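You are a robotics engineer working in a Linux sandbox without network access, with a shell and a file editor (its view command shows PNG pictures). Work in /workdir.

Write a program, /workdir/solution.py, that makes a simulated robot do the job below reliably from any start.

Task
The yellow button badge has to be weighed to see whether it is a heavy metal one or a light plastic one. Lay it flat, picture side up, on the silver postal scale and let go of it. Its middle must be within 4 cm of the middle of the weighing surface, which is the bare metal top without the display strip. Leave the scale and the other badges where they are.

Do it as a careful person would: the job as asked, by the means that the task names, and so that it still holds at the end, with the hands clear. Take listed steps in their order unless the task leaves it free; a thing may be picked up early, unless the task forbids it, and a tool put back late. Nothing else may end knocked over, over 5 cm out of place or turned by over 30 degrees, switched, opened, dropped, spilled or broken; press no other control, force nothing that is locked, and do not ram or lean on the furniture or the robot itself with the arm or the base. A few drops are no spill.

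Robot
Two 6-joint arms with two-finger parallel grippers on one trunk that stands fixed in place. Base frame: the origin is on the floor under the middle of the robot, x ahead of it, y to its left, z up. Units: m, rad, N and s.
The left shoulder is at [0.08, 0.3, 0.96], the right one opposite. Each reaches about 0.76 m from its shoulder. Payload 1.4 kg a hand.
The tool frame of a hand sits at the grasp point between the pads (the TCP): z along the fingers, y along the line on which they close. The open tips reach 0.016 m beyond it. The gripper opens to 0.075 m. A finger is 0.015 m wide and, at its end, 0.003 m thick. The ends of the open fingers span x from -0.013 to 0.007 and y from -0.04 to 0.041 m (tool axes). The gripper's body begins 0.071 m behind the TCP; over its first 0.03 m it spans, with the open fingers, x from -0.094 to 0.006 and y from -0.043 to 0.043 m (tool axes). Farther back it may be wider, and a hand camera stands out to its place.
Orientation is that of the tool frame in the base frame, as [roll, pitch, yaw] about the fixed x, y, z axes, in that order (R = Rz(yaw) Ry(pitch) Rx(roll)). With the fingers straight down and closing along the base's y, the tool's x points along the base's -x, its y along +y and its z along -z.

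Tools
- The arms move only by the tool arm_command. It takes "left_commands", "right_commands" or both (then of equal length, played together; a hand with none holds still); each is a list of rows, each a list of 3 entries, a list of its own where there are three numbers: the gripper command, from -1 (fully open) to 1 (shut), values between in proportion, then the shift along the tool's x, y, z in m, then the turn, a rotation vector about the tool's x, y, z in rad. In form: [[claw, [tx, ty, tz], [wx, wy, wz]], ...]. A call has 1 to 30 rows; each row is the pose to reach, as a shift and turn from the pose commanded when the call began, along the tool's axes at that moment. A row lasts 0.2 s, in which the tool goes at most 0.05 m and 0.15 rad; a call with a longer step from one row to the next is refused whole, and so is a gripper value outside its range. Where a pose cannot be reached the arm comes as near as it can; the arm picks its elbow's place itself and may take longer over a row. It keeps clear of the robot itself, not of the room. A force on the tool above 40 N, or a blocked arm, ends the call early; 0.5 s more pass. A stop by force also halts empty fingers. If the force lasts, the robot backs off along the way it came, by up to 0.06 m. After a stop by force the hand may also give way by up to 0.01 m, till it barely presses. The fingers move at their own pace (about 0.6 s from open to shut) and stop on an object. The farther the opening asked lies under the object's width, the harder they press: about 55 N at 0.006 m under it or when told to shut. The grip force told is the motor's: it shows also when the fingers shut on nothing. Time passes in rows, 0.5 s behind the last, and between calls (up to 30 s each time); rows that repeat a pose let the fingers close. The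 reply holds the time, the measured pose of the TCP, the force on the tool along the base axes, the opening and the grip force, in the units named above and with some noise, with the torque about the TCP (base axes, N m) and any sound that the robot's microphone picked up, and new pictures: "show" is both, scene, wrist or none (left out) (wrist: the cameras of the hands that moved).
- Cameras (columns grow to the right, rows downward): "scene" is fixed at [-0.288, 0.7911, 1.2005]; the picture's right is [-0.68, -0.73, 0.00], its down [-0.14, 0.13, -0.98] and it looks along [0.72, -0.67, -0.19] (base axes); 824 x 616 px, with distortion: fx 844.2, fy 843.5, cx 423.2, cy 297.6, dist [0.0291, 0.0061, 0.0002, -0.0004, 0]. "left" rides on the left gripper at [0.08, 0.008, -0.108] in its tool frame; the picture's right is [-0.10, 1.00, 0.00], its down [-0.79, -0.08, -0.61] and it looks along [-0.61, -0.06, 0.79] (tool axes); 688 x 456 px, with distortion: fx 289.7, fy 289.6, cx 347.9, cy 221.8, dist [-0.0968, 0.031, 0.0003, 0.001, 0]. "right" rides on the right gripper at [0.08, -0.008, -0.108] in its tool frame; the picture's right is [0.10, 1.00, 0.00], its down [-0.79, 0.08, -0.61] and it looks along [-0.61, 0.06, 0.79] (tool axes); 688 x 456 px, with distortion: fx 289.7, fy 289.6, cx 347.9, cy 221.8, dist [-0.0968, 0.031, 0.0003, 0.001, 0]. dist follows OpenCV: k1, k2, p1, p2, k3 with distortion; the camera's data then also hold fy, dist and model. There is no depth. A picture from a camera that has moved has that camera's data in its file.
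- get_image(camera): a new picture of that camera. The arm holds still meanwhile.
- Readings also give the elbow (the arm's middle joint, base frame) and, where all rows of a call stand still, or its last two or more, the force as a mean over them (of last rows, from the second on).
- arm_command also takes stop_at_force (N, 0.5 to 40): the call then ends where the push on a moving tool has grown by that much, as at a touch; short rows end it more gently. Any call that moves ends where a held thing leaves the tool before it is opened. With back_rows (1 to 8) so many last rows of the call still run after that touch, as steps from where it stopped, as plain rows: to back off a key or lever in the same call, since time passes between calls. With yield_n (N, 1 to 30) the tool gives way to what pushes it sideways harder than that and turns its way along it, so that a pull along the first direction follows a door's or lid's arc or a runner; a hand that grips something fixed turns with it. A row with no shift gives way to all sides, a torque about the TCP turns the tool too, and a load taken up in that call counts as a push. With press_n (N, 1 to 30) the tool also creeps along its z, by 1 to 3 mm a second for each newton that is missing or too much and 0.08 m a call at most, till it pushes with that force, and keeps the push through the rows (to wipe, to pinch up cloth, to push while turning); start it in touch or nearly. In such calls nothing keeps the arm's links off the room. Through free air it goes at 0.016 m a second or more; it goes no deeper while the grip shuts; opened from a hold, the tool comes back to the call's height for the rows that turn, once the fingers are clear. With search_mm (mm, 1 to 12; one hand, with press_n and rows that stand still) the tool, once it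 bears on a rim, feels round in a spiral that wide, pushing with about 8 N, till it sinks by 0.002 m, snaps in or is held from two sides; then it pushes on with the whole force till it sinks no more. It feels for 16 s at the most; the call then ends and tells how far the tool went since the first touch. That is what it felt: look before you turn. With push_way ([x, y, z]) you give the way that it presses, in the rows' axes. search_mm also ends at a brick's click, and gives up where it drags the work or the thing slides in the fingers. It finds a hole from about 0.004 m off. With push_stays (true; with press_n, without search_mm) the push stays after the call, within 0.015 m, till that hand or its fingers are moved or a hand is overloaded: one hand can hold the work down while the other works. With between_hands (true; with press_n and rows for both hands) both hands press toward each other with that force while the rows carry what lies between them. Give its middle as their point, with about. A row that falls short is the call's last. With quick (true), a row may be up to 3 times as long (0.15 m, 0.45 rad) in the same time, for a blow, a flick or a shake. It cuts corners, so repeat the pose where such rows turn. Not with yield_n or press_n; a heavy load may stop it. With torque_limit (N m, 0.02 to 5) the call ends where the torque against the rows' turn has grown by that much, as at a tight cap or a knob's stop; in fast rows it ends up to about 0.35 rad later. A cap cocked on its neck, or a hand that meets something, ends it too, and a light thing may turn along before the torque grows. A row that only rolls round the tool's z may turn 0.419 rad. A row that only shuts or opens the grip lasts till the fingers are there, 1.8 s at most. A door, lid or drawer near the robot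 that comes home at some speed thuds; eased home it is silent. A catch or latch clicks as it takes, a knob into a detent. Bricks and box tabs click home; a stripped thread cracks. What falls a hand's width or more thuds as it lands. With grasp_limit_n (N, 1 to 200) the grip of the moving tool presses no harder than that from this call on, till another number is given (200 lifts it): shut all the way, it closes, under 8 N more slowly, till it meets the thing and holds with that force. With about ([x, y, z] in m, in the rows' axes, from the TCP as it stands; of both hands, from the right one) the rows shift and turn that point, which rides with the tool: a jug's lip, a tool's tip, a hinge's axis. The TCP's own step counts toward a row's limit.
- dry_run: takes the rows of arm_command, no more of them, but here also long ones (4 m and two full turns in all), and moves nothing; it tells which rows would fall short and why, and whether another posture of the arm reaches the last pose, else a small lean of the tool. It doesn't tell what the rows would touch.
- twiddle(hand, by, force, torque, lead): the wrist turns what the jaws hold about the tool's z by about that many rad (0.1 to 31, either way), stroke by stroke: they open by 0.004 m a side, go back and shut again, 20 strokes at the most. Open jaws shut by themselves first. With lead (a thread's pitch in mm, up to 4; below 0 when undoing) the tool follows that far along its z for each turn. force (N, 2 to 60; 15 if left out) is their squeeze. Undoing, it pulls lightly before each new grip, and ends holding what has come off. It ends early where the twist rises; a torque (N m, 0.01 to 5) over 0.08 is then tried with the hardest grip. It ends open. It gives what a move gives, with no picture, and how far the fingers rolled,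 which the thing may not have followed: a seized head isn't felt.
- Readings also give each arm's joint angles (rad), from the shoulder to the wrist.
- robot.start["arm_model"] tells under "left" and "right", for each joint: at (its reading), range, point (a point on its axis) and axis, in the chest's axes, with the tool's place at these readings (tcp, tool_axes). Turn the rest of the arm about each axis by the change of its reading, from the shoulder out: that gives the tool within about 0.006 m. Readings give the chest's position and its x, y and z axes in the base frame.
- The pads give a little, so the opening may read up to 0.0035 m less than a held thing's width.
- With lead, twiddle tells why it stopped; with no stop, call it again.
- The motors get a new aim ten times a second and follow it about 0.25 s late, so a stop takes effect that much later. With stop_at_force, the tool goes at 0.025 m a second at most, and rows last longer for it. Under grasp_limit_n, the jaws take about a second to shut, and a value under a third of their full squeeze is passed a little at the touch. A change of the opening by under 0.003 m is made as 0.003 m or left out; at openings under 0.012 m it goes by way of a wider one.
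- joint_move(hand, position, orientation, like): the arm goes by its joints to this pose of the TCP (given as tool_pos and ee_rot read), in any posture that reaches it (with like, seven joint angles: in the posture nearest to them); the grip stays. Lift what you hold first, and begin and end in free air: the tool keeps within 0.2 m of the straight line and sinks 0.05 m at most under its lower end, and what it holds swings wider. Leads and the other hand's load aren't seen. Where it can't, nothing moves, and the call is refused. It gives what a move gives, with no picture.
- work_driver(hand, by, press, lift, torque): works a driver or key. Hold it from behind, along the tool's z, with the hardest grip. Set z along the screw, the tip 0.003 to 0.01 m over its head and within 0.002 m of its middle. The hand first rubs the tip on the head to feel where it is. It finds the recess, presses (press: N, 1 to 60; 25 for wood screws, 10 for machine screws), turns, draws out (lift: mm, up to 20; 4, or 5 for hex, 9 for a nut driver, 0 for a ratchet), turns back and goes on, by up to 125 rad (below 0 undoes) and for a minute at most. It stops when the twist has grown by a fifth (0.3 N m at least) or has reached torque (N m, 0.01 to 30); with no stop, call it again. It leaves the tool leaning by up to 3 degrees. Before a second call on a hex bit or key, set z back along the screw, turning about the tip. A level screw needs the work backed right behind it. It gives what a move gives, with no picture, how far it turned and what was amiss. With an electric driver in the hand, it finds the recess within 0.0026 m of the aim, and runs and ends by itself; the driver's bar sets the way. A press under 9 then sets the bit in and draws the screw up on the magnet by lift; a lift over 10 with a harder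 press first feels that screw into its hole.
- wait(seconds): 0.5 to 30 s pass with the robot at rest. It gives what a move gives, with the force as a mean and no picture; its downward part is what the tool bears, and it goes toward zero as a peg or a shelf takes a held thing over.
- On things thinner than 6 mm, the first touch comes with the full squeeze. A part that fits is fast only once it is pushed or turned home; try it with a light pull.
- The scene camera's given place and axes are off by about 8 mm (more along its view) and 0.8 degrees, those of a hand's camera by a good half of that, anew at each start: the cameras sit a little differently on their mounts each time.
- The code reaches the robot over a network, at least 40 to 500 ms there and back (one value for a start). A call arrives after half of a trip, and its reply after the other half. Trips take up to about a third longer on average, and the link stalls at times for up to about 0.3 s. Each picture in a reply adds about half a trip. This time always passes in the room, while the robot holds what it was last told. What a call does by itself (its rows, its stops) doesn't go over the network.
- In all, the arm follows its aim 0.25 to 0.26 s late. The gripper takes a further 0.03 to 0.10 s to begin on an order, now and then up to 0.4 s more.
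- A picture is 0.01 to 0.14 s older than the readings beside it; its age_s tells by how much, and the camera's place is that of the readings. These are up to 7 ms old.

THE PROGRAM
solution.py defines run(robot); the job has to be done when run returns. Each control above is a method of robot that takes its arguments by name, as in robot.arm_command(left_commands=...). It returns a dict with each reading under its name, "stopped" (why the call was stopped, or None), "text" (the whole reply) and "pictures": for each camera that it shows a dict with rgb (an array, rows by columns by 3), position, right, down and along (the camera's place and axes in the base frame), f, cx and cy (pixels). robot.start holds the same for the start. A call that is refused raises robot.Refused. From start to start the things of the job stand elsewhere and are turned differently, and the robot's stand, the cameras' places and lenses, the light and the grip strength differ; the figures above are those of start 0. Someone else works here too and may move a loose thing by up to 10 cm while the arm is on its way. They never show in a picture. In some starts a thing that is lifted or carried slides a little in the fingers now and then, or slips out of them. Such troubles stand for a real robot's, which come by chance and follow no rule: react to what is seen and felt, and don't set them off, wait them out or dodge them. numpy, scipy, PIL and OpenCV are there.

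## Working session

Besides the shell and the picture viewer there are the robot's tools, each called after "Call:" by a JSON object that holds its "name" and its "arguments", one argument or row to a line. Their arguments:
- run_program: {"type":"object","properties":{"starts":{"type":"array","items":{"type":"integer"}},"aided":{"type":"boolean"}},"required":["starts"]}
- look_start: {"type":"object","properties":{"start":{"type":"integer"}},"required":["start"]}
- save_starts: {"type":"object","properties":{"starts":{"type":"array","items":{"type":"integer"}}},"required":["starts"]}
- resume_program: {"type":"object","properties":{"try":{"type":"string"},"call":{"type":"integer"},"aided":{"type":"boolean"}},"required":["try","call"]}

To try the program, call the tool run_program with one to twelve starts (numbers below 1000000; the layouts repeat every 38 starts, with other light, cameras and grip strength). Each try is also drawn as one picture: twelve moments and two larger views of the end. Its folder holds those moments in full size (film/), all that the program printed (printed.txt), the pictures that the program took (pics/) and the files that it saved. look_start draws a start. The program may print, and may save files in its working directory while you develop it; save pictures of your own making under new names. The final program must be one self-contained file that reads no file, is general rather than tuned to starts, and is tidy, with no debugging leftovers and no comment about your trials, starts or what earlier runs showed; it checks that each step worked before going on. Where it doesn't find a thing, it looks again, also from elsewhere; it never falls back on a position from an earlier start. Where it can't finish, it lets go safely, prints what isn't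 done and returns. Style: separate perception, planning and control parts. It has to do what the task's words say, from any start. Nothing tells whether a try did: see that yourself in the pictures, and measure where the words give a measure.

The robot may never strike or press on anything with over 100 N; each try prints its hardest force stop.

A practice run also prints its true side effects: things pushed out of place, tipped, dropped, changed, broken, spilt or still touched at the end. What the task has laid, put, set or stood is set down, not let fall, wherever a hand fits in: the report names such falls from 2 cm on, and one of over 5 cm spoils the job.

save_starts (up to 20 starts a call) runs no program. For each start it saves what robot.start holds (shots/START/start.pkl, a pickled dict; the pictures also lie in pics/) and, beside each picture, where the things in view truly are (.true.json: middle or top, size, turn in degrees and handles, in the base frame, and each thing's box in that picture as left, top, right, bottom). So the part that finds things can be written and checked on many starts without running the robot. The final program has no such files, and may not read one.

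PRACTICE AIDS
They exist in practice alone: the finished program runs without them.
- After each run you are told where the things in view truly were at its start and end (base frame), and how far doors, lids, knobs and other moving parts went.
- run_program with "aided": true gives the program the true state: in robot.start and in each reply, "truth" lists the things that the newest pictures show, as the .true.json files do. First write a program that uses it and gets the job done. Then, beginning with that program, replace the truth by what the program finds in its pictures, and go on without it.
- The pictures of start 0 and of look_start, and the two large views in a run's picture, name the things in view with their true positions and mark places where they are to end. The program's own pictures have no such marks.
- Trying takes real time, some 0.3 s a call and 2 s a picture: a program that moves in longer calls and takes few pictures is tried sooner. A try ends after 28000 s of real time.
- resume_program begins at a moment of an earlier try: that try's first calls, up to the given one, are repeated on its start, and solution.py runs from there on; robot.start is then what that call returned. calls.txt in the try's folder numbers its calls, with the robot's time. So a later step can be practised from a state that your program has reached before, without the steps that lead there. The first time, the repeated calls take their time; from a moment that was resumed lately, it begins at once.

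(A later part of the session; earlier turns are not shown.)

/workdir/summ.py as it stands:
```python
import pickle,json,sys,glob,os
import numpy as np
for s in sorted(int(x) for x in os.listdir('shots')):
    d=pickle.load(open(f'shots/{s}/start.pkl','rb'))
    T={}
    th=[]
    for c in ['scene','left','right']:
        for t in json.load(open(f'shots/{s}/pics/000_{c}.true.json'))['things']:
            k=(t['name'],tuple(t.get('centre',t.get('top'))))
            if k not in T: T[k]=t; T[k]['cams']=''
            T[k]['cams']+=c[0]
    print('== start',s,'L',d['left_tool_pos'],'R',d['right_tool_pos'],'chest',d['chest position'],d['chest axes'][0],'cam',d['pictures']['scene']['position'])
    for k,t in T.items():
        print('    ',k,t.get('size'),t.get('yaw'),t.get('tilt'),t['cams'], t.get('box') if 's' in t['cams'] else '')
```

```bash
cd /workdir; cat > mont.py <<'E'
import sys,cv2,numpy as np
def mont(files,out,cols=3,w=640,labels=None):
    ims=[]
    for i,f in enumerate(files):
        im=cv2.imread(f) if isinstance(f,str) else f
        h=int(im.shape[0]*w/im.shape[1]); im=cv2.resize(im,(w,h),interpolation=cv2.INTER_AREA)
        lab=labels[i] if labels else (f[-28:] if isinstance(f,str) else str(i))
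        cv2.putText(im,lab,(5,15),0,0.5,(0,255,0),1)
        ims.append(im)
    H=max(i.shape[0] for i in ims)
    ims=[np.pad(i,((0,H-i.shape[0]),(0,0),(0,0))) for i in ims]
    while len(ims)%cols: ims.append(np.zeros_like(ims[0]))
    cv2.imwrite(out,np.vstack([np.hstack(ims[i:i+cols]) for i in range(0,len(ims),cols)]))
if __name__=='__main__':
    mont(sys.argv[4:],sys.argv[1],int(sys.argv[2]),int(sys.argv[3]))
E
mkdir -p tmp; python3 mont.py tmp/m1.png 3 640 $(for i in 1 2 3 4 5 6 7 8 9; do echo shots/$i/pics/000_scene.png; done); python3 mont.py tmp/m2.png 3 640 $(for i in 10 11 12 13 14 15 16 17 18; do echo shots/$i/pics/000_scene.png; done); python3 summ.py | grep -E "==|button badge|pan|stamp" | tail -32
```

```text
== start 20 L [0.3995, 0.2997, 0.8854] R [0.3975, -0.3025, 0.8845] chest [0.0004, -0.0001, 0.96] [1.0, 0.0, 0.0] cam [0.6667 0.7274 1.3482]
     ('button badge', (0.588, 0.128, 0.883)) [0.038, 0.038, 0.006] -87.0 0 slr [334, 475, 377, 503]
     ('postal scale pan', (0.658, -0.1, 0.898)) [0.146, 0.14] 90.0 None slr None
     ('rubber stamp', (0.726, 0.22, 0.919)) [0.062, 0.032, 0.078] -90.0 0 slr [161, 503, 213, 619]
== start 21 L [0.3975, 0.2993, 0.8853] R [0.3977, -0.3027, 0.8845] chest [0.0, -0.0002, 0.96] [1.0, 0.0, 0.0] cam [0.9216 0.6236 1.2339]
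     ('button badge', (0.633, 0.199, 0.883)) [0.038, 0.038, 0.006] -49.0 0 slr [318, 506, 373, 542]
     ('postal scale pan', (0.552, 0.035, 0.898)) [0.146, 0.14] 90.0 None slr None
     ('rubber stamp', (0.62, 0.355, 0.919)) [0.062, 0.032, 0.078] -90.0 0 slr [467, 525, 557, 619]
== start 22 L [0.399, 0.2979, 0.8851] R [0.397, -0.2997, 0.8843] chest [0.0, 0.0001, 0.96] [1.0, 0.0, 0.0] cam [ 0.6279 -0.7805  1.1897]
     ('button badge', (0.602, 0.153, 0.883)) [0.038, 0.038, 0.006] -172.0 0 slr [460, 367, 492, 381]
     ('postal scale pan', (0.638, -0.1, 0.898)) [0.146, 0.14] 90.0 None slr None
     ('rubber stamp', (0.706, 0.22, 0.919)) [0.062, 0.032, 0.078] -90.0 0 slr [549, 299, 577, 368]
== start 23 L [0.3972, 0.2974, 0.8847] R [0.3977, -0.3024, 0.8846] chest [-0.0003, -0.0001, 0.96] [1.0, 0.0, 0.0] cam [ 0.801  -0.761   1.1856]
     ('button badge', (0.728, 0.223, 0.883)) [0.038, 0.038, 0.006] 174.0 0 slr [589, 403, 622, 418]
     ('postal scale pan', (0.602, 0.049, 0.898)) [0.146, 0.14] 90.0 None slr None
     ('rubber stamp', (0.67, 0.369, 0.919)) [0.062, 0.032, 0.078] -90.0 0 slr [557, 321, 585, 383]
== start 24 L [0.398, 0.3004, 0.8836] R [0.3968, -0.3033, 0.8842] chest [-0.0001, -0.0001, 0.9599] [1.0, 0.0, 0.0] cam [ 0.9334 -0.6607  1.1598]
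     ('button badge', (0.585, 0.196, 0.883)) [0.038, 0.038, 0.006] 172.0 0 slr [641, 379, 677, 394]
     ('postal scale pan', (0.602, -0.018, 0.898)) [0.146, 0.14] 90.0 None slr None
     ('rubber stamp', (0.67, 0.302, 0.919)) [0.062, 0.032, 0.078] -90.0 0 slr [747, 314, 791, 390]
== start 25 L [0.3935, 0.2996, 0.8889] R [0.3983, -0.3023, 0.8842] chest [0.0001, -0.0, 0.9598] [1.0, 0.0, 0.0] cam [0.9363 0.6915 1.2128]
     ('button badge', (0.649, 0.202, 0.883)) [0.038, 0.038, 0.006] 130.0 0 slr [343, 493, 393, 523]
     ('postal scale pan', (0.642, -0.1, 0.898)) [0.146, 0.14] 90.0 None slr None
     ('rubber stamp', (0.71, 0.22, 0.919)) [0.062, 0.032, 0.078] -90.0 0 slr [269, 446, 347, 572]
== start 26 L [0.3972, 0.3003, 0.8846] R [0.3971, -0.3028, 0.8842] chest [-0.0001, -0.0001, 0.9598] [1.0, 0.0, 0.0] cam [0.8612 0.6446 1.3127]
     ('button badge', (0.556, 0.262, 0.883)) [0.038, 0.038, 0.006] 2.0 0 slr [486, 503, 537, 540]
     ('postal scale pan', (0.602, 0.057, 0.898)) [0.146, 0.14] 90.0 None slr None
     ('rubber stamp', (0.67, 0.377, 0.919)) [0.062, 0.032, 0.078] -90.0 0 slr [446, 604, 494, 618]
== start 27 L [0.3977, 0.3015, 0.8851] R [0.3992, -0.3009, 0.8845] chest [-0.0, -0.0001, 0.96] [1.0, 0.0, 0.0] cam [ 0.9804 -0.6817  1.1807]
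     ('button badge', (0.737, 0.185, 0.883)) [0.038, 0.038, 0.006] 132.0 0 slr [684, 406, 721, 421]
     ('postal scale pan', (0.602, -0.032, 0.898)) [0.146, 0.14] 90.0 None slr None
     ('rubber stamp', (0.67, 0.288, 0.919)) [0.062, 0.032, 0.078] -90.0 0 slr [652, 318, 694, 389]
```

View /workdir/tmp/m1.png

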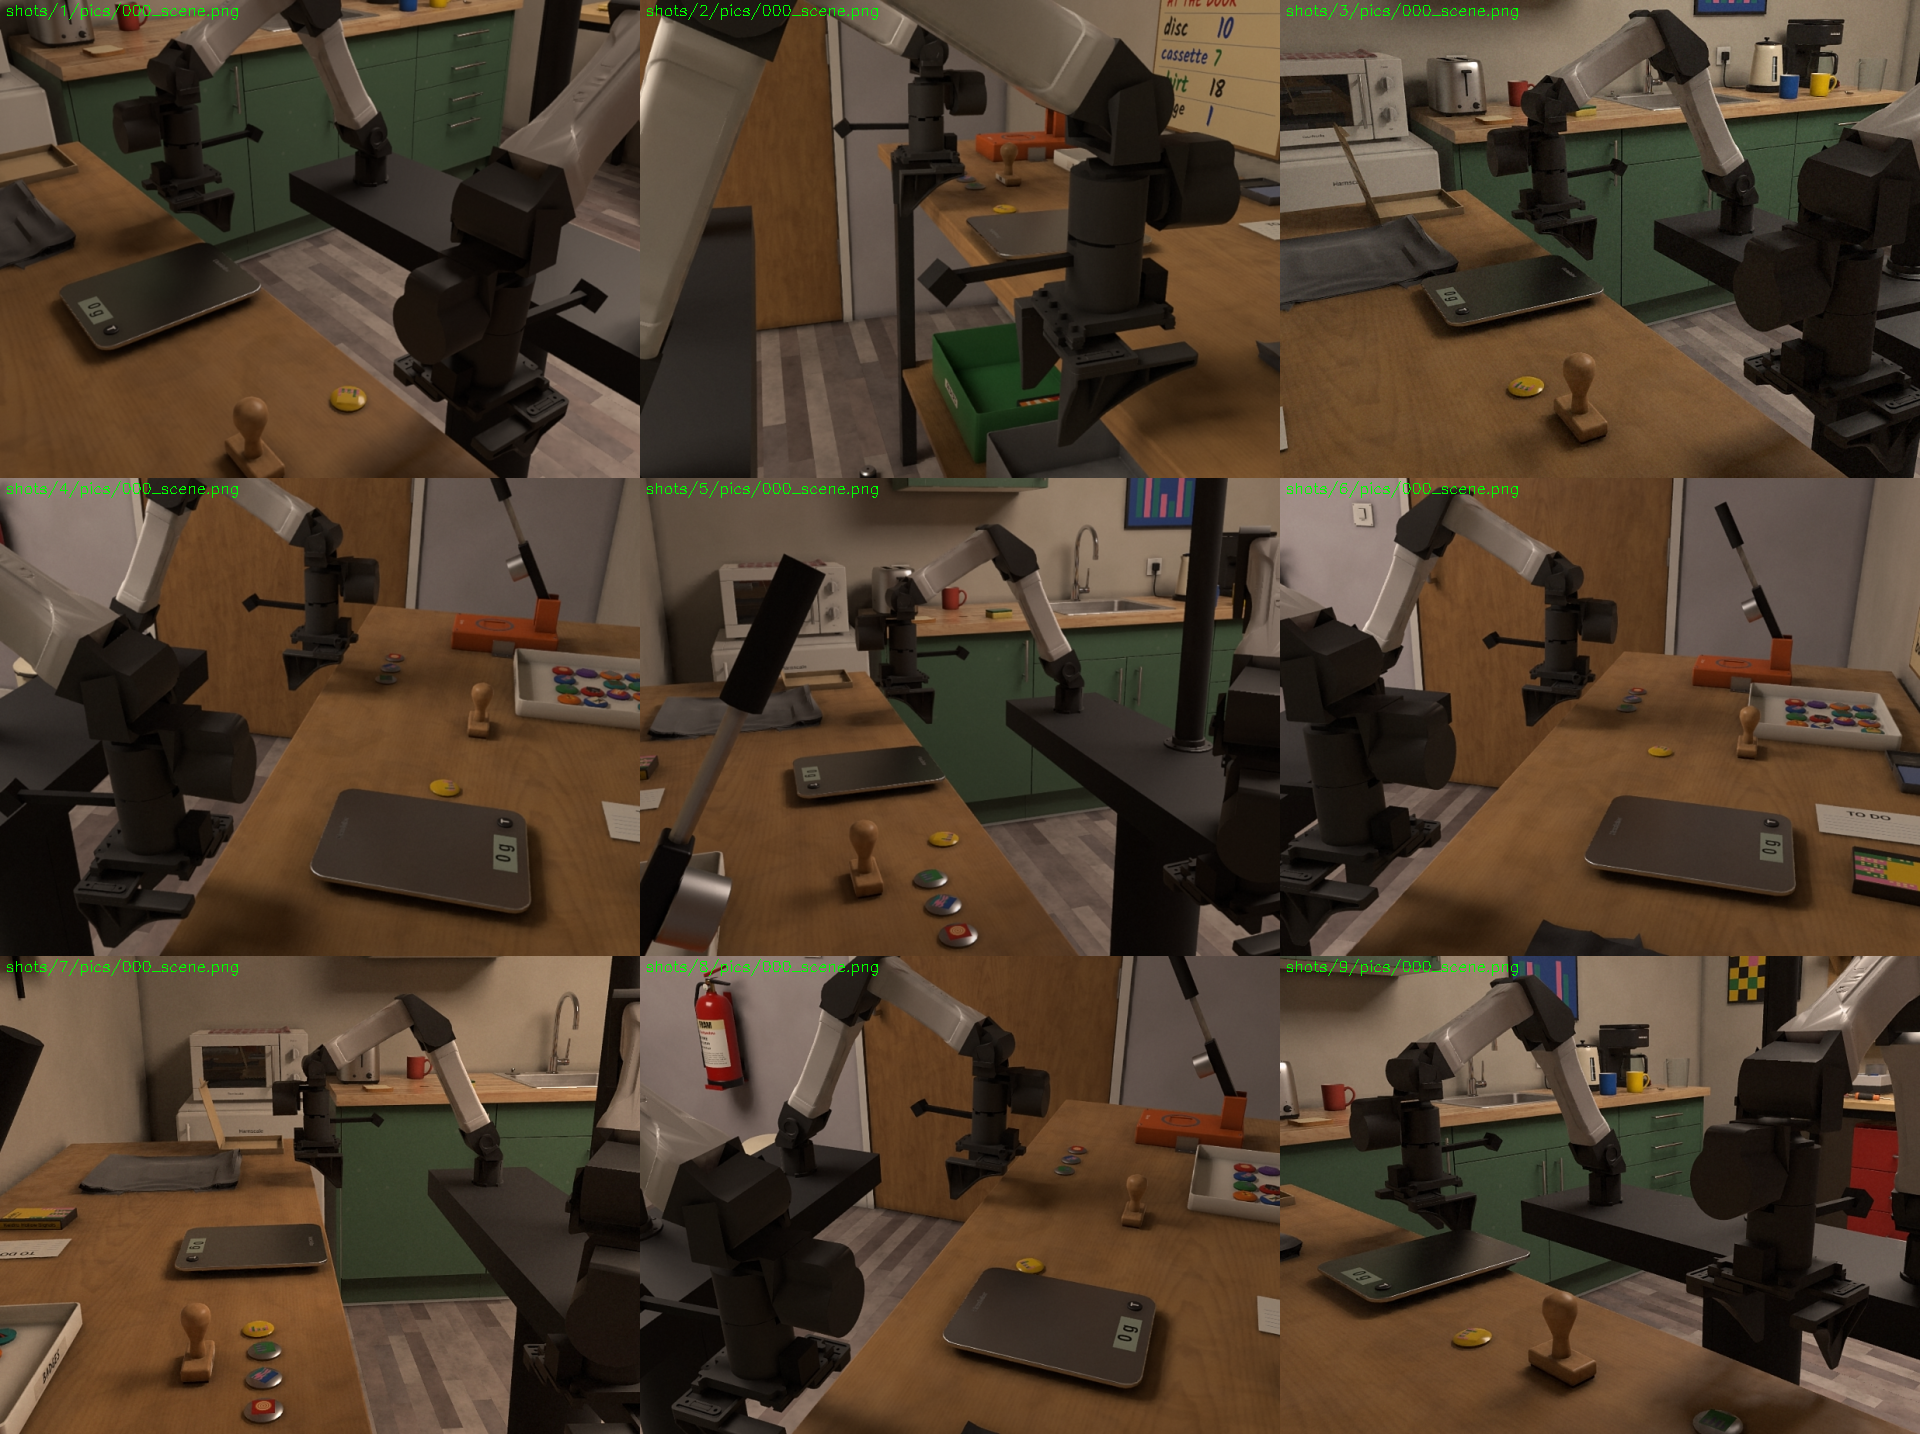

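View /workdir/tmp/m2.png

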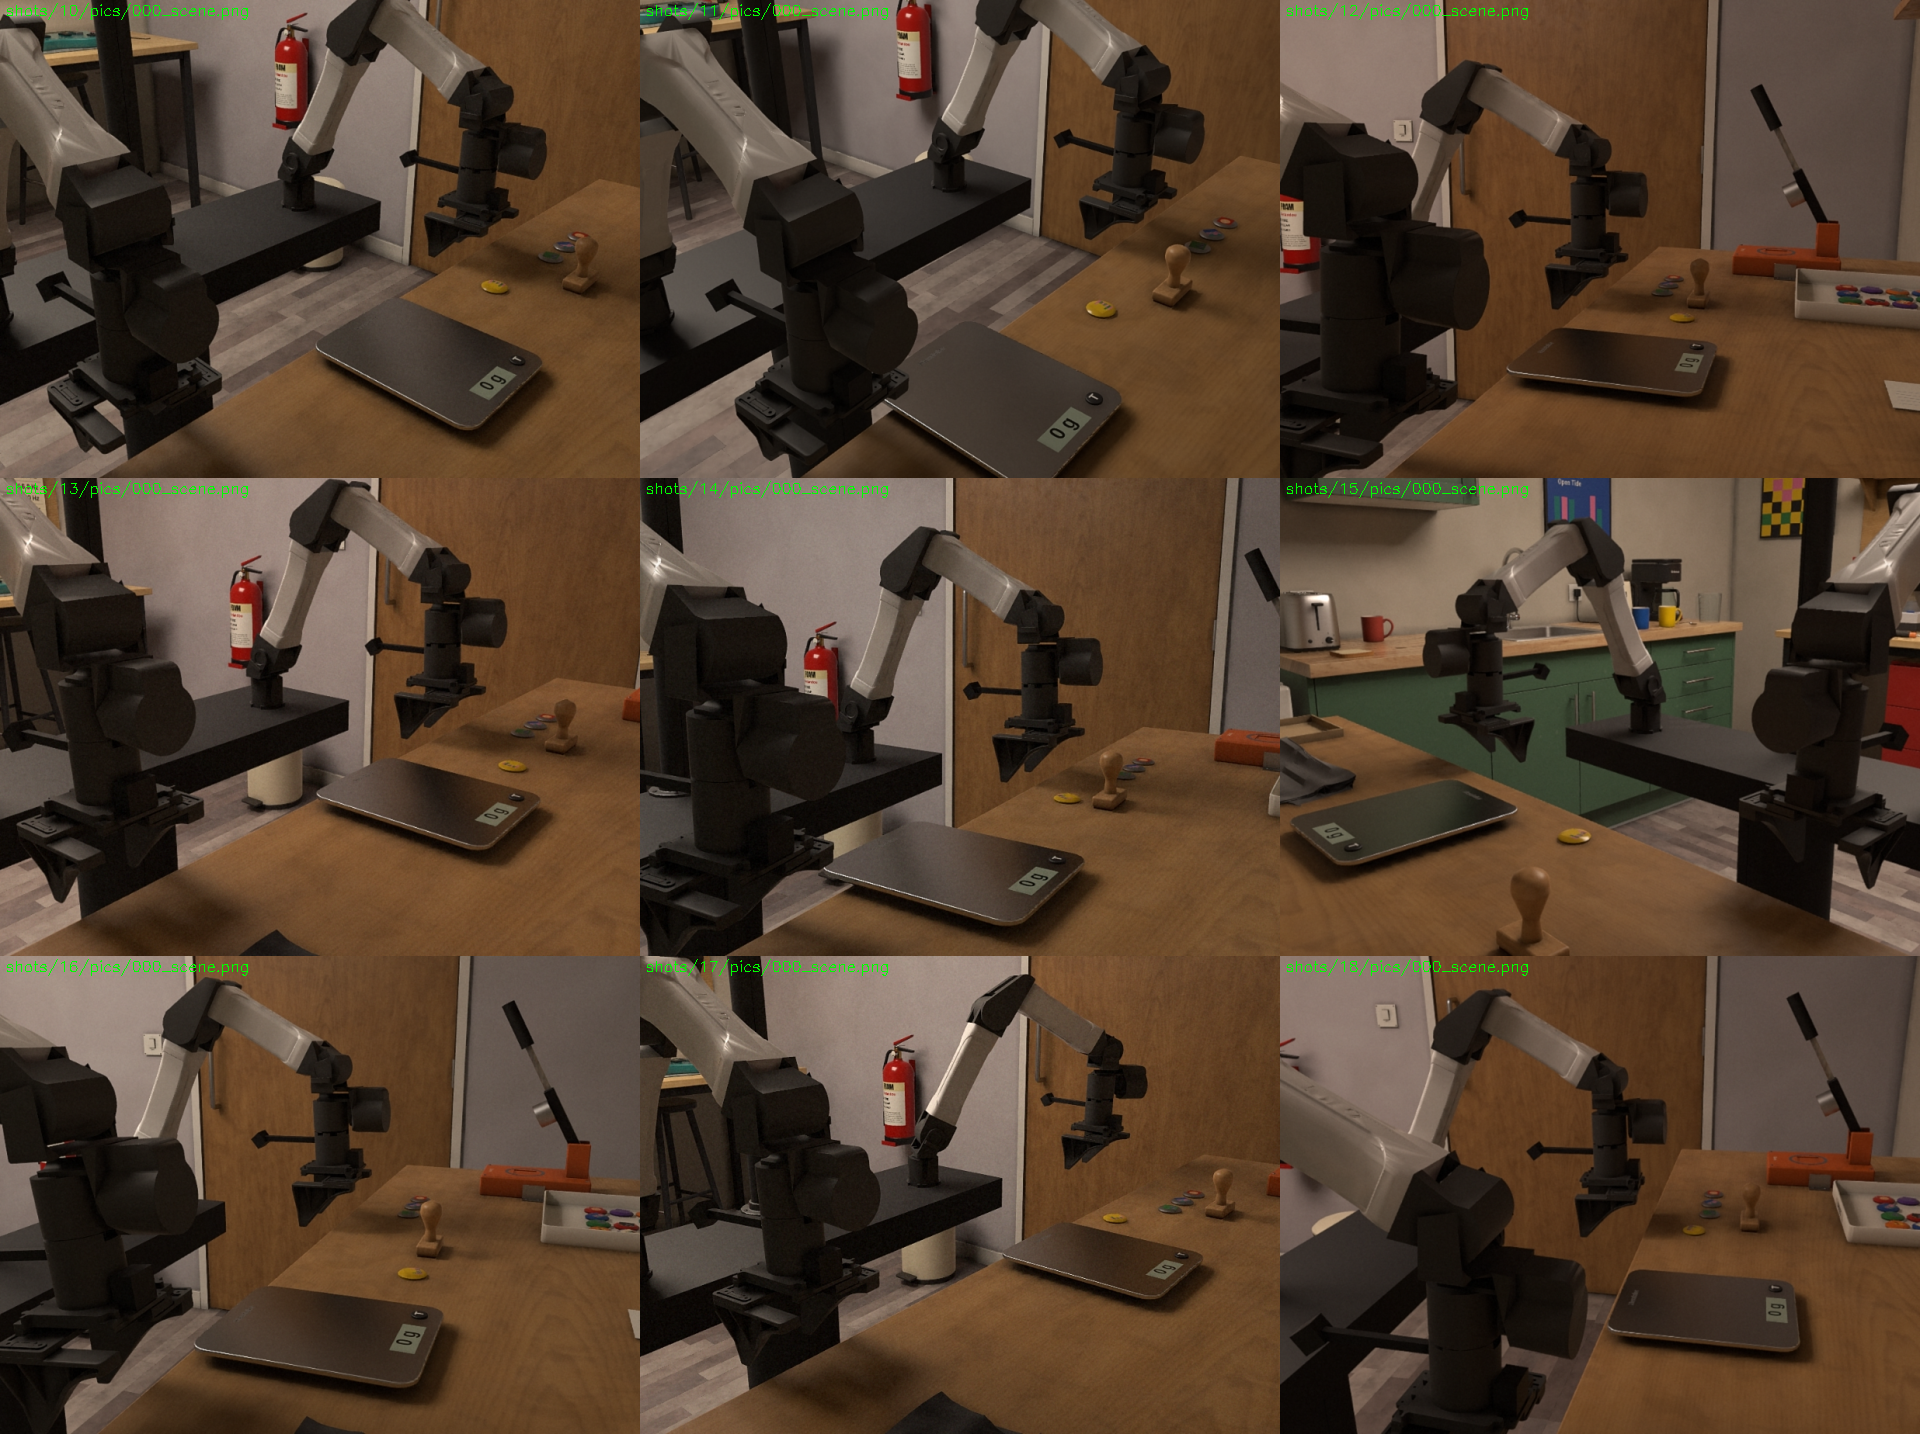

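```bash
cd /workdir; cat > kin.py <<'E'
import numpy as np, pickle
from scipy.spatial.transform import Rotation as Rot
def rodr(v):
    a=np.linalg.norm(v)
    if a<1e-12: return np.eye(3)
    k=v/a; K=np.array([[0,-k[2],k[1]],[k[2],0,-k[0]],[-k[1],k[0],0]])
    return np.eye(3)+np.sin(a)*K+(1-np.cos(a))*K@K
class Arm:
    def __init__(s,start,side):
        m=start['arm_model'][side]
        s.idx=[i for i in range(7) if np.linalg.norm(m['axis'][i])>0.5]
        s.at=np.array(m['at'])[s.idx]; s.rng=np.array(m['range'])[s.idx]
        c=np.array(start['chest position'])
        s.pt=np.array(m['point'])[s.idx]+c; s.ax=np.array(m['axis'])[s.idx]; s.ax/=np.linalg.norm(s.ax,axis=1)[:,None]
        s.tcp=np.array(m['tcp'])+c; s.R0=np.array(m['tool_axes']).T
    def fk(s,q):
        R=np.eye(3); t=np.zeros(3); P=[];A=[]
        for i in range(6):
            P.append(R@s.pt[i]+t); A.append(R@s.ax[i])
            Ri=rodr(s.ax[i]*(q[i]-s.at[i])); t=R@(s.pt[i]-Ri@s.pt[i])+t; R=R@Ri
        return R@s.tcp+t,R@s.R0,np.array(P),np.array(A)
    def ik(s,p,R,q0=None,margin=0.03):
        q=(s.at if q0 is None else q0).copy()
        for it in range(60):
            pp,RR,P,A=s.fk(q)
            e=np.r_[p-pp,0.3*Rot.from_matrix(R@RR.T).as_rotvec()]
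            if np.linalg.norm(e)<2e-4: return q,True
            J=np.vstack([np.cross(A,pp-P).T,0.3*A.T])
            dq=np.linalg.solve(J.T@J+1e-4*np.eye(6),J.T@e)
            dq*=min(1,0.4/np.abs(dq).max())
            q=np.clip(q+dq,s.rng[:,0]+margin,s.rng[:,1]-margin)
        return q,False
def tool_R(head,tilt):
    # head: azimuth of tool -x ; tilt>0 fingers lean toward head direction
    R0=np.diag([-1.,1,-1])
    return rodr(np.array([0,0,head]))@rodr(np.array([0,-tilt,0]))@R0
E
cat > reach.py <<'E'
from kin import *
d=pickle.load(open('shots/0/start.pkl','rb'))
a=Arm(d,'left')
print(a.fk(a.at)[:2])
np.set_printoptions(linewidth=200,precision=2,suppress=True)
tilts=[-60,-45,-30,-15,0,15,30,40,45,50,55,60,70]
print('tilt   ',' '.join('%5d'%t for t in tilts))
for head in [0,15,30,45,60,75,90,105,120,135,150,180]:
    row=[]
    for t in tilts:
        R=tool_R(np.radians(head),np.radians(t))
        best=0;q=None
        for r in np.arange(0.35,0.85,0.01):
            q1,ok=a.ik(np.array([0.06+r,0.3,0.893]),R,q)
            if ok: best=r;q=q1
            elif best: break
        row.append(best)
    print('head%4d'%head,' '.join('%5.2f'%t for t in row))
E
python3 reach.py
python3 - <<'E'
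import json,numpy as np
for s in range(28):
    T={t['name']:t for t in json.load(open(f'/workdir/shots/{s}/pics/000_scene.true.json'))['things']}
    b=np.array(T['button badge']['centre'][:2]);p=np.array(T['postal scale pan']['top'][:2]);st=np.array(T['rubber stamp']['centre'][:2])
    L=np.array([.06,.3]);R=np.array([.06,-.3]);n=np.linalg.norm
    print(s,'badge L %.3f R %.3f | pan L %.3f R %.3f | stamp-badge'%(n(b-L),n(b-R),n(p-L),n(p-R)),(st-b).round(3),'badge-pan',(b-p).round(3))
E
```

```text
(array([0.3981, 0.3008, 0.8851]), array([[-1.    ,  0.0011,  0.0047],
       [ 0.0011,  1.    , -0.0068],
       [-0.0047, -0.0068, -1.    ]]))
tilt      -60   -45   -30   -15     0    15    30    40    45    50    55    60    70
head   0  0.00  0.00  0.00  0.36  0.45  0.52  0.59  0.63  0.65  0.67  0.69  0.71  0.74
head  15  0.00  0.00  0.00  0.36  0.45  0.52  0.58  0.63  0.65  0.67  0.69  0.70  0.73
head  30  0.00  0.00  0.00  0.38  0.46  0.52  0.58  0.61  0.63  0.65  0.67  0.69  0.71
head  45  0.00  0.00  0.00  0.40  0.46  0.51  0.56  0.59  0.61  0.62  0.64  0.65  0.68
head  60  0.00  0.00  0.36  0.42  0.47  0.51  0.54  0.56  0.57  0.58  0.59  0.61  0.63
head  75  0.00  0.36  0.42  0.45  0.48  0.50  0.52  0.53  0.53  0.53  0.54  0.54  0.54
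head  90  0.40  0.46  0.48  0.49  0.49  0.49  0.48  0.47  0.46  0.44  0.42  0.00  0.00
head 105  0.54  0.54  0.53  0.52  0.50  0.48  0.43  0.00  0.00  0.00  0.00  0.00  0.00
head 120  0.58  0.60  0.58  0.55  0.51  0.00  0.00  0.00  0.00  0.00  0.00  0.00  0.00
head 135  0.00  0.00  0.00  0.00  0.00  0.00  0.00  0.00  0.00  0.00  0.00  0.00  0.00
head 150  0.00  0.00  0.00  0.00  0.00  0.00  0.00  0.00  0.00  0.00  0.00  0.00  0.00
head 180  0.00  0.00  0.00  0.00  0.00  0.00  0.00  0.00  0.00  0.00  0.00  0.00  0.00
0 badge L 0.639 R 0.834 | pan L 0.624 R 0.615 | stamp-badge [-0.026  0.071] badge-pan [0.094 0.249]
1 badge L 0.452 R 0.653 | pan L 0.646 R 0.524 | stamp-badge [0.123 0.016] badge-pan [-0.055  0.304]
2 badge L 0.498 R 0.716 | pan L 0.544 R 0.614 | stamp-badge [0.068 0.167] badge-pan [0.    0.153]
3 badge L 0.627 R 0.689 | pan L 0.678 R 0.510 | stamp-badge [-0.022  0.085] badge-pan [0.09  0.235]
4 badge L 0.692 R 0.682 | pan L 0.739 R 0.605 | stamp-badge [0.036 0.182] badge-pan [0.032 0.138]
5 badge L 0.451 R 0.736 | pan L 0.559 R 0.595 | stamp-badge [0.109 0.073] badge-pan [-0.041  0.247]
6 badge L 0.597 R 0.755 | pan L 0.761 R 0.677 | stamp-badge [0.131 0.042] badge-pan [-0.063  0.278]
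7 badge L 0.503 R 0.835 | pan L 0.522 R 0.651 | stamp-badge [0.062 0.076] badge-pan [0.006 0.244]
8 badge L 0.568 R 0.643 | pan L 0.665 R 0.619 | stamp-badge [0.112 0.194] badge-pan [-0.044  0.126]
9 badge L 0.589 R 0.645 | pan L 0.636 R 0.473 | stamp-badge [-0.02   0.112] badge-pan [0.088 0.208]
10 badge L 0.482 R 0.704 | pan L 0.579 R 0.574 | stamp-badge [0.085 0.095] badge-pan [-0.017  0.225]
11 badge L 0.515 R 0.598 | pan L 0.636 R 0.474 | stamp-badge [0.054 0.093] badge-pan [0.014 0.227]
12 badge L 0.553 R 0.763 | pan L 0.575 R 0.578 | stamp-badge [0.011 0.093] badge-pan [0.057 0.227]
13 badge L 0.543 R 0.744 | pan L 0.565 R 0.589 | stamp-badge [0.024 0.127] badge-pan [0.044 0.193]
14 badge L 0.471 R 0.685 | pan L 0.603 R 0.493 | stamp-badge [0.057 0.014] badge-pan [0.011 0.306]
15 badge L 0.545 R 0.611 | pan L 0.719 R 0.630 | stamp-badge [0.174 0.157] badge-pan [-0.106  0.163]
16 badge L 0.595 R 0.677 | pan L 0.653 R 0.521 | stamp-badge [0.004 0.104] badge-pan [0.064 0.216]
17 badge L 0.441 R 0.719 | pan L 0.537 R 0.625 | stamp-badge [0.12  0.136] badge-pan [-0.052  0.184]
18 badge L 0.521 R 0.786 | pan L 0.614 R 0.625 | stamp-badge [0.089 0.042] badge-pan [-0.021  0.278]
19 badge L 0.421 R 0.740 | pan L 0.536 R 0.626 | stamp-badge [0.139 0.098] badge-pan [-0.071  0.222]
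20 badge L 0.555 R 0.680 | pan L 0.719 R 0.631 | stamp-badge [0.138 0.092] badge-pan [-0.07   0.228]
21 badge L 0.582 R 0.760 | pan L 0.559 R 0.595 | stamp-badge [-0.013  0.156] badge-pan [0.081 0.164]
22 badge L 0.562 R 0.706 | pan L 0.703 R 0.612 | stamp-badge [0.104 0.067] badge-pan [-0.036  0.253]
23 badge L 0.672 R 0.848 | pan L 0.597 R 0.645 | stamp-badge [-0.058  0.146] badge-pan [0.126 0.174]
24 badge L 0.535 R 0.722 | pan L 0.628 R 0.611 | stamp-badge [0.085 0.106] badge-pan [-0.017  0.214]
25 badge L 0.597 R 0.774 | pan L 0.706 R 0.615 | stamp-badge [0.061 0.018] badge-pan [0.007 0.302]
26 badge L 0.497 R 0.750 | pan L 0.594 R 0.649 | stamp-badge [0.114 0.115] badge-pan [-0.046  0.205]
27 badge L 0.687 R 0.833 | pan L 0.636 R 0.605 | stamp-badge [-0.067  0.103] badge-pan [0.135 0.217]
```

```bash
cd /workdir; cat > explib.py <<'E'
import numpy as np, pickle, cv2
from scipy.spatial.transform import Rotation as Rot
def rodr(v): return Rot.from_rotvec(v).as_matrix()
def tool_R(head,tilt):
    return rodr([0,0,head])@rodr([0,-tilt,0])@np.diag([-1.,1,-1])
class X:
    def __init__(s,robot):
        s.r=robot; s.last=robot.start; s.grip={'left':-1,'right':-1}; s.log=[robot.start]
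    def pose(s,h):
        return np.array(s.last[h+'_tool_pos']),Rot.from_euler('xyz',s.last[h+'_ee_rot']).as_matrix()
    def cmd(s,h,rows,**k):
        s.last=s.r.arm_command(**{h+'_commands':rows},**k); s.log.append(s.last); return s.last
    def go(s,h,p,R,v=0.03,w=0.1,hold=1,**k):
        p0,R0=s.pose(h); d=R0.T@(np.array(p)-p0); r=Rot.from_matrix(R0.T@R).as_rotvec()
        n=int(min(28,max(1,np.ceil(max(np.linalg.norm(d)/v,np.linalg.norm(r)/w)))))
        rows=[[s.grip[h],list(d*i/n),list(r*i/n)] for i in range(1,n+1)]
        rows+=[rows[-1]]*hold
        o=s.cmd(h,rows,**k)
        p1,R1=s.pose(h)
        print(h,'go',np.round(p,4),'err mm',np.round(1e3*(p1-p),1),'deg',np.round(np.degrees(Rot.from_matrix(R1@R.T).as_rotvec()),2),'F',o[h+'_force'],'T',o[h+'_wrist_torque'],'w',o[h+'_grip_width'],o['stopped'])
        return o
    def save(s):
        pickle.dump(s.log,open('log.pkl','wb'))
E
cat > exp1.py <<'E'
def run(robot):
    x=X(robot); h='left'; d=np.radians
    p,R=x.pose(h)
    x.go(h,p+[0,0,0.10],R)
    x.go(h,[0.40,0.2,1.0],tool_R(d(-15),d(0)),show='both')
    x.go(h,[0.47,0.1,1.0],tool_R(d(-25),d(15)),show='both')
    x.go(h,[0.55,0.1,1.0],tool_R(d(-22),d(30)),show='both')
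    x.go(h,[0.60,0.2,1.0],tool_R(d(-10),d(45)),show='both')
    x.go(h,[0.62,0.3,1.05],tool_R(d(0),d(60)),show='both')
    x.grip[h]=1
    x.go(h,[0.55,0.3,1.05],tool_R(d(0),d(30)),show='both',hold=4)
    x.grip[h]=0
    x.go(h,[0.5,0.3,1.05],tool_R(d(60),d(20)),show='both',hold=4)
    x.grip[h]=-1
    x.go(h,[0.5,0.3,1.05],tool_R(d(-70),d(0)),show='both',hold=4)
    print(x.last['text'])
    x.save()
E
cat explib.py exp1.py > solution.py
```

```text
(no output)
```

Call:
{"name": "run_program", "arguments": {
  "starts": [3],
  "aided": true
}}

```text
start 3: the program ran to its end; ended at 17 s after 9 calls; force stops 0; side effects: none; picture: runs/003_start3/film.png
truly, at the start (base frame, m): button badge middle [0.642, 0.068, 0.883], turned 127.0 degrees; postal scale pan top [0.552, -0.167, 0.898], turned 90.0 degrees; postal scale middle [0.57, -0.167, 0.889], turned 90.0 degrees; badge blank middle [0.55, 0.48, 0.883], turned 0.0 degrees; rubber stamp middle [0.62, 0.153, 0.919], turned -90.0 degrees; postal scale tare button middle [0.656, -0.112, 0.899], slid to -0.0 (shut 0.0, open 0.002); band shirt middle [0.771, -0.425, 0.885], its own corners [[0.653, -0.285, 0.882], [0.882, -0.284, 0.882], [0.723, -0.371, 0.883], [0.818, -0.371, 0.885]], 33% lying open; open disc mailer middle [0.59, -0.67, 0.888], turned -90.0 degrees
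truly, at the end (base frame, m): button badge middle [0.642, 0.068, 0.883], turned 127.0 degrees; postal scale pan top [0.552, -0.167, 0.898], turned 90.0 degrees; badge blank middle [0.55, 0.37, 0.883], turned 100.0 degrees; badge blank middle [0.55, 0.425, 0.883], turned 50.0 degrees; postal scale middle [0.57, -0.167, 0.889], turned 90.0 degrees; rubber stamp middle [0.62, 0.153, 0.919], turned -90.0 degrees; badge blank middle [0.55, 0.48, 0.883], turned 0.0 degrees; postal scale tare button middle [0.656, -0.112, 0.899], slid to -0.0 (shut 0.0, open 0.002); button badge middle [0.856, 0.314, 0.887], turned -160.0 degrees; button badge middle [0.856, 0.357, 0.887], turned 150.0 degrees; band shirt middle [0.771, -0.425, 0.885], its own corners [[0.653, -0.285, 0.882], [0.882, -0.284, 0.882], [0.723, -0.371, 0.883], [0.818, -0.371, 0.885]], 33% lying open; button badge middle [0.856, 0.4, 0.887], turned 100.0 degrees; badge press lever middle [0.756, 0.62, 1.081], turned to -62.0 degrees (shut -62.0, open 0.0); button badge middle [0.856, 0.443, 0.887], turned 50.0 degrees; open disc mailer middle [0.59, -0.67, 0.888], turned -90.0 degrees; button badge middle [0.897, 0.314, 0.887], turned 90.0 degrees
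truly, parts that move: postal scale tare button slides from 0 (shut) to 2 (open) mm: -0 at the start, -0 to -0 on the way, -0 at the end; badge press lever turns from -62 (shut) to 0 (open) degrees: -62 at the start, -62 to -62 on the way, -62 at the end
left go [0.3983 0.2978 0.986 ] err mm [-1.2 -1.4 -3.6] deg [ 0.01  0.57 -0.11] F [-1.1, 0.9, -2.5] T [-0.02, -0.01, 0.0] w 0.075 None
left go [0.4 0.2 1. ] err mm [0.7 1.4 3.8] deg [-0.16 -0.96 -0.1 ] F [-4.8, 1.4, -2.4] T [-0.03, -0.03, -0.01] w 0.075 None
left go [0.47 0.1  1.  ] err mm [ 0.4  0.1 -2.6] deg [-0.17  0.63  0.39] F [3.9, -1.1, 1.7] T [-0.02, 0.04, 0.02] w 0.075 None
left go [0.55 0.1  1.  ] err mm [-2.2 -1.8  6.7] deg [ 0.18 -0.28  0.07] F [-6.2, 3.1, -2.8] T [-0.04, 0.05, 0.0] w 0.075 None
left go [0.6 0.2 1. ] err mm [  1.2   1.1 -12.6] deg [ 0.54  1.03 -0.12] F [5.6, -1.9, 0.8] T [-0.01, 0.05, 0.0] w 0.075 None
left go [0.62 0.3  1.05] err mm [ 0.4 -1.   2.9] deg [-0.05  0.01 -0.06] F [4.8, 0.4, 2.2] T [0.05, 0.06, 0.04] w 0.075 None
left go [0.55 0.3  1.05] err mm [-0.4  1.9  6.8] deg [-0.17 -1.57  0.16] F [-4.3, 0.4, -1.9] T [0.06, -0.06, 0.02] w 0.0 None
left go [0.5  0.3  1.05] err mm [17.7  1.4  1.4] deg [  1.8   -4.1  -21.67] F [-5.1, 0.6, -3.3] T [-0.03, -0.08, -0.05] w 0.0379 None
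left go [0.5  0.3  1.05] err mm [13.7  2.  -0.5] deg [ -8.57 -24.22  96.69] F [1.3, -0.7, 1.6] T [0.02, 0.03, 0.04] w 0.075 None
time: 16.5
left_tool_pos: [0.5137, 0.302, 1.0495]
left_ee_rot: [3.131, 0.396, -2.653]
left_force: [1.3, -0.7, 1.6]
left_wrist_torque: [0.02, 0.03, 0.04]
left_grip_width: 0.075
left_gripper_force: 0.0
left_joint angles: [0.024, 0.712, 0.0, 0.559, 1.527, 1.77, 0.48]
left_elbow: [0.253, 0.2951, 1.1601]
left hand out of reach, approached as far as the arm can: row 3 (row 3: joint 4 at its end (1 is at the shoulder); short by 0.002 m and 0.105 rad)
right_tool_pos: [0.3981, -0.3027, 0.8845]
right_ee_rot: [-3.136, 0.005, -3.14]
right_force: [0.6, -0.6, 0.1]
right_wrist_torque: [0.01, -0.01, -0.03]
right_grip_width: 0.075
right_gripper_force: 0.0
right_joint angles: [-0.003, 0.468, 0.0, 1.628, 1.042, 1.576, -0.005]
right_elbow: [0.1988, -0.3009, 1.1961]
left joints allow a turn about the tool's z of: [0.175, -1.571]
chest position: [-0.0001, 0.0001, 0.9599]
chest axes: [[1.0, 0.0, 0.0], [0.0, 1.0, 0.0], [0.0, 0.0, 1.0]]
```

```bash
cd /workdir; ls runs/003_start3 runs/003_start3/pics | head -70; cat runs/003_start3/calls.txt | cut -c1-200; python3 mont.py tmp/m1.png 3 660 runs/003_start3/pics/*_scene.png;  python3 mont.py tmp/m2.png 3 660 runs/003_start3/pics/*_left.png
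```

```text
runs/003_start3:
calls.txt
film
film.png
log.pkl
pics
printed.txt
solution.py

runs/003_start3/pics:
000_left.json
000_left.png
000_right.json
000_right.png
000_scene.json
000_scene.png
002_left.json
002_left.png
002_scene.json
002_scene.png
003_left.json
003_left.png
003_scene.json
003_scene.png
004_left.json
004_left.png
004_scene.json
004_scene.png
005_left.json
005_left.png
005_scene.json
005_scene.png
006_left.json
006_left.png
006_scene.json
006_scene.png
007_left.json
007_left.png
007_scene.json
007_scene.png
008_left.json
008_left.png
008_scene.json
008_scene.png
009_left.json
009_left.png
009_scene.json
009_scene.png
1 1.6 s arm_command
2 3.2 s arm_command
3 5.2 s arm_command
4 6.7 s arm_command
5 8.4 s arm_command
6 10.1 s arm_command
7 12.8 s arm_command
8 15.1 s arm_command
9 16.5 s arm_command
```

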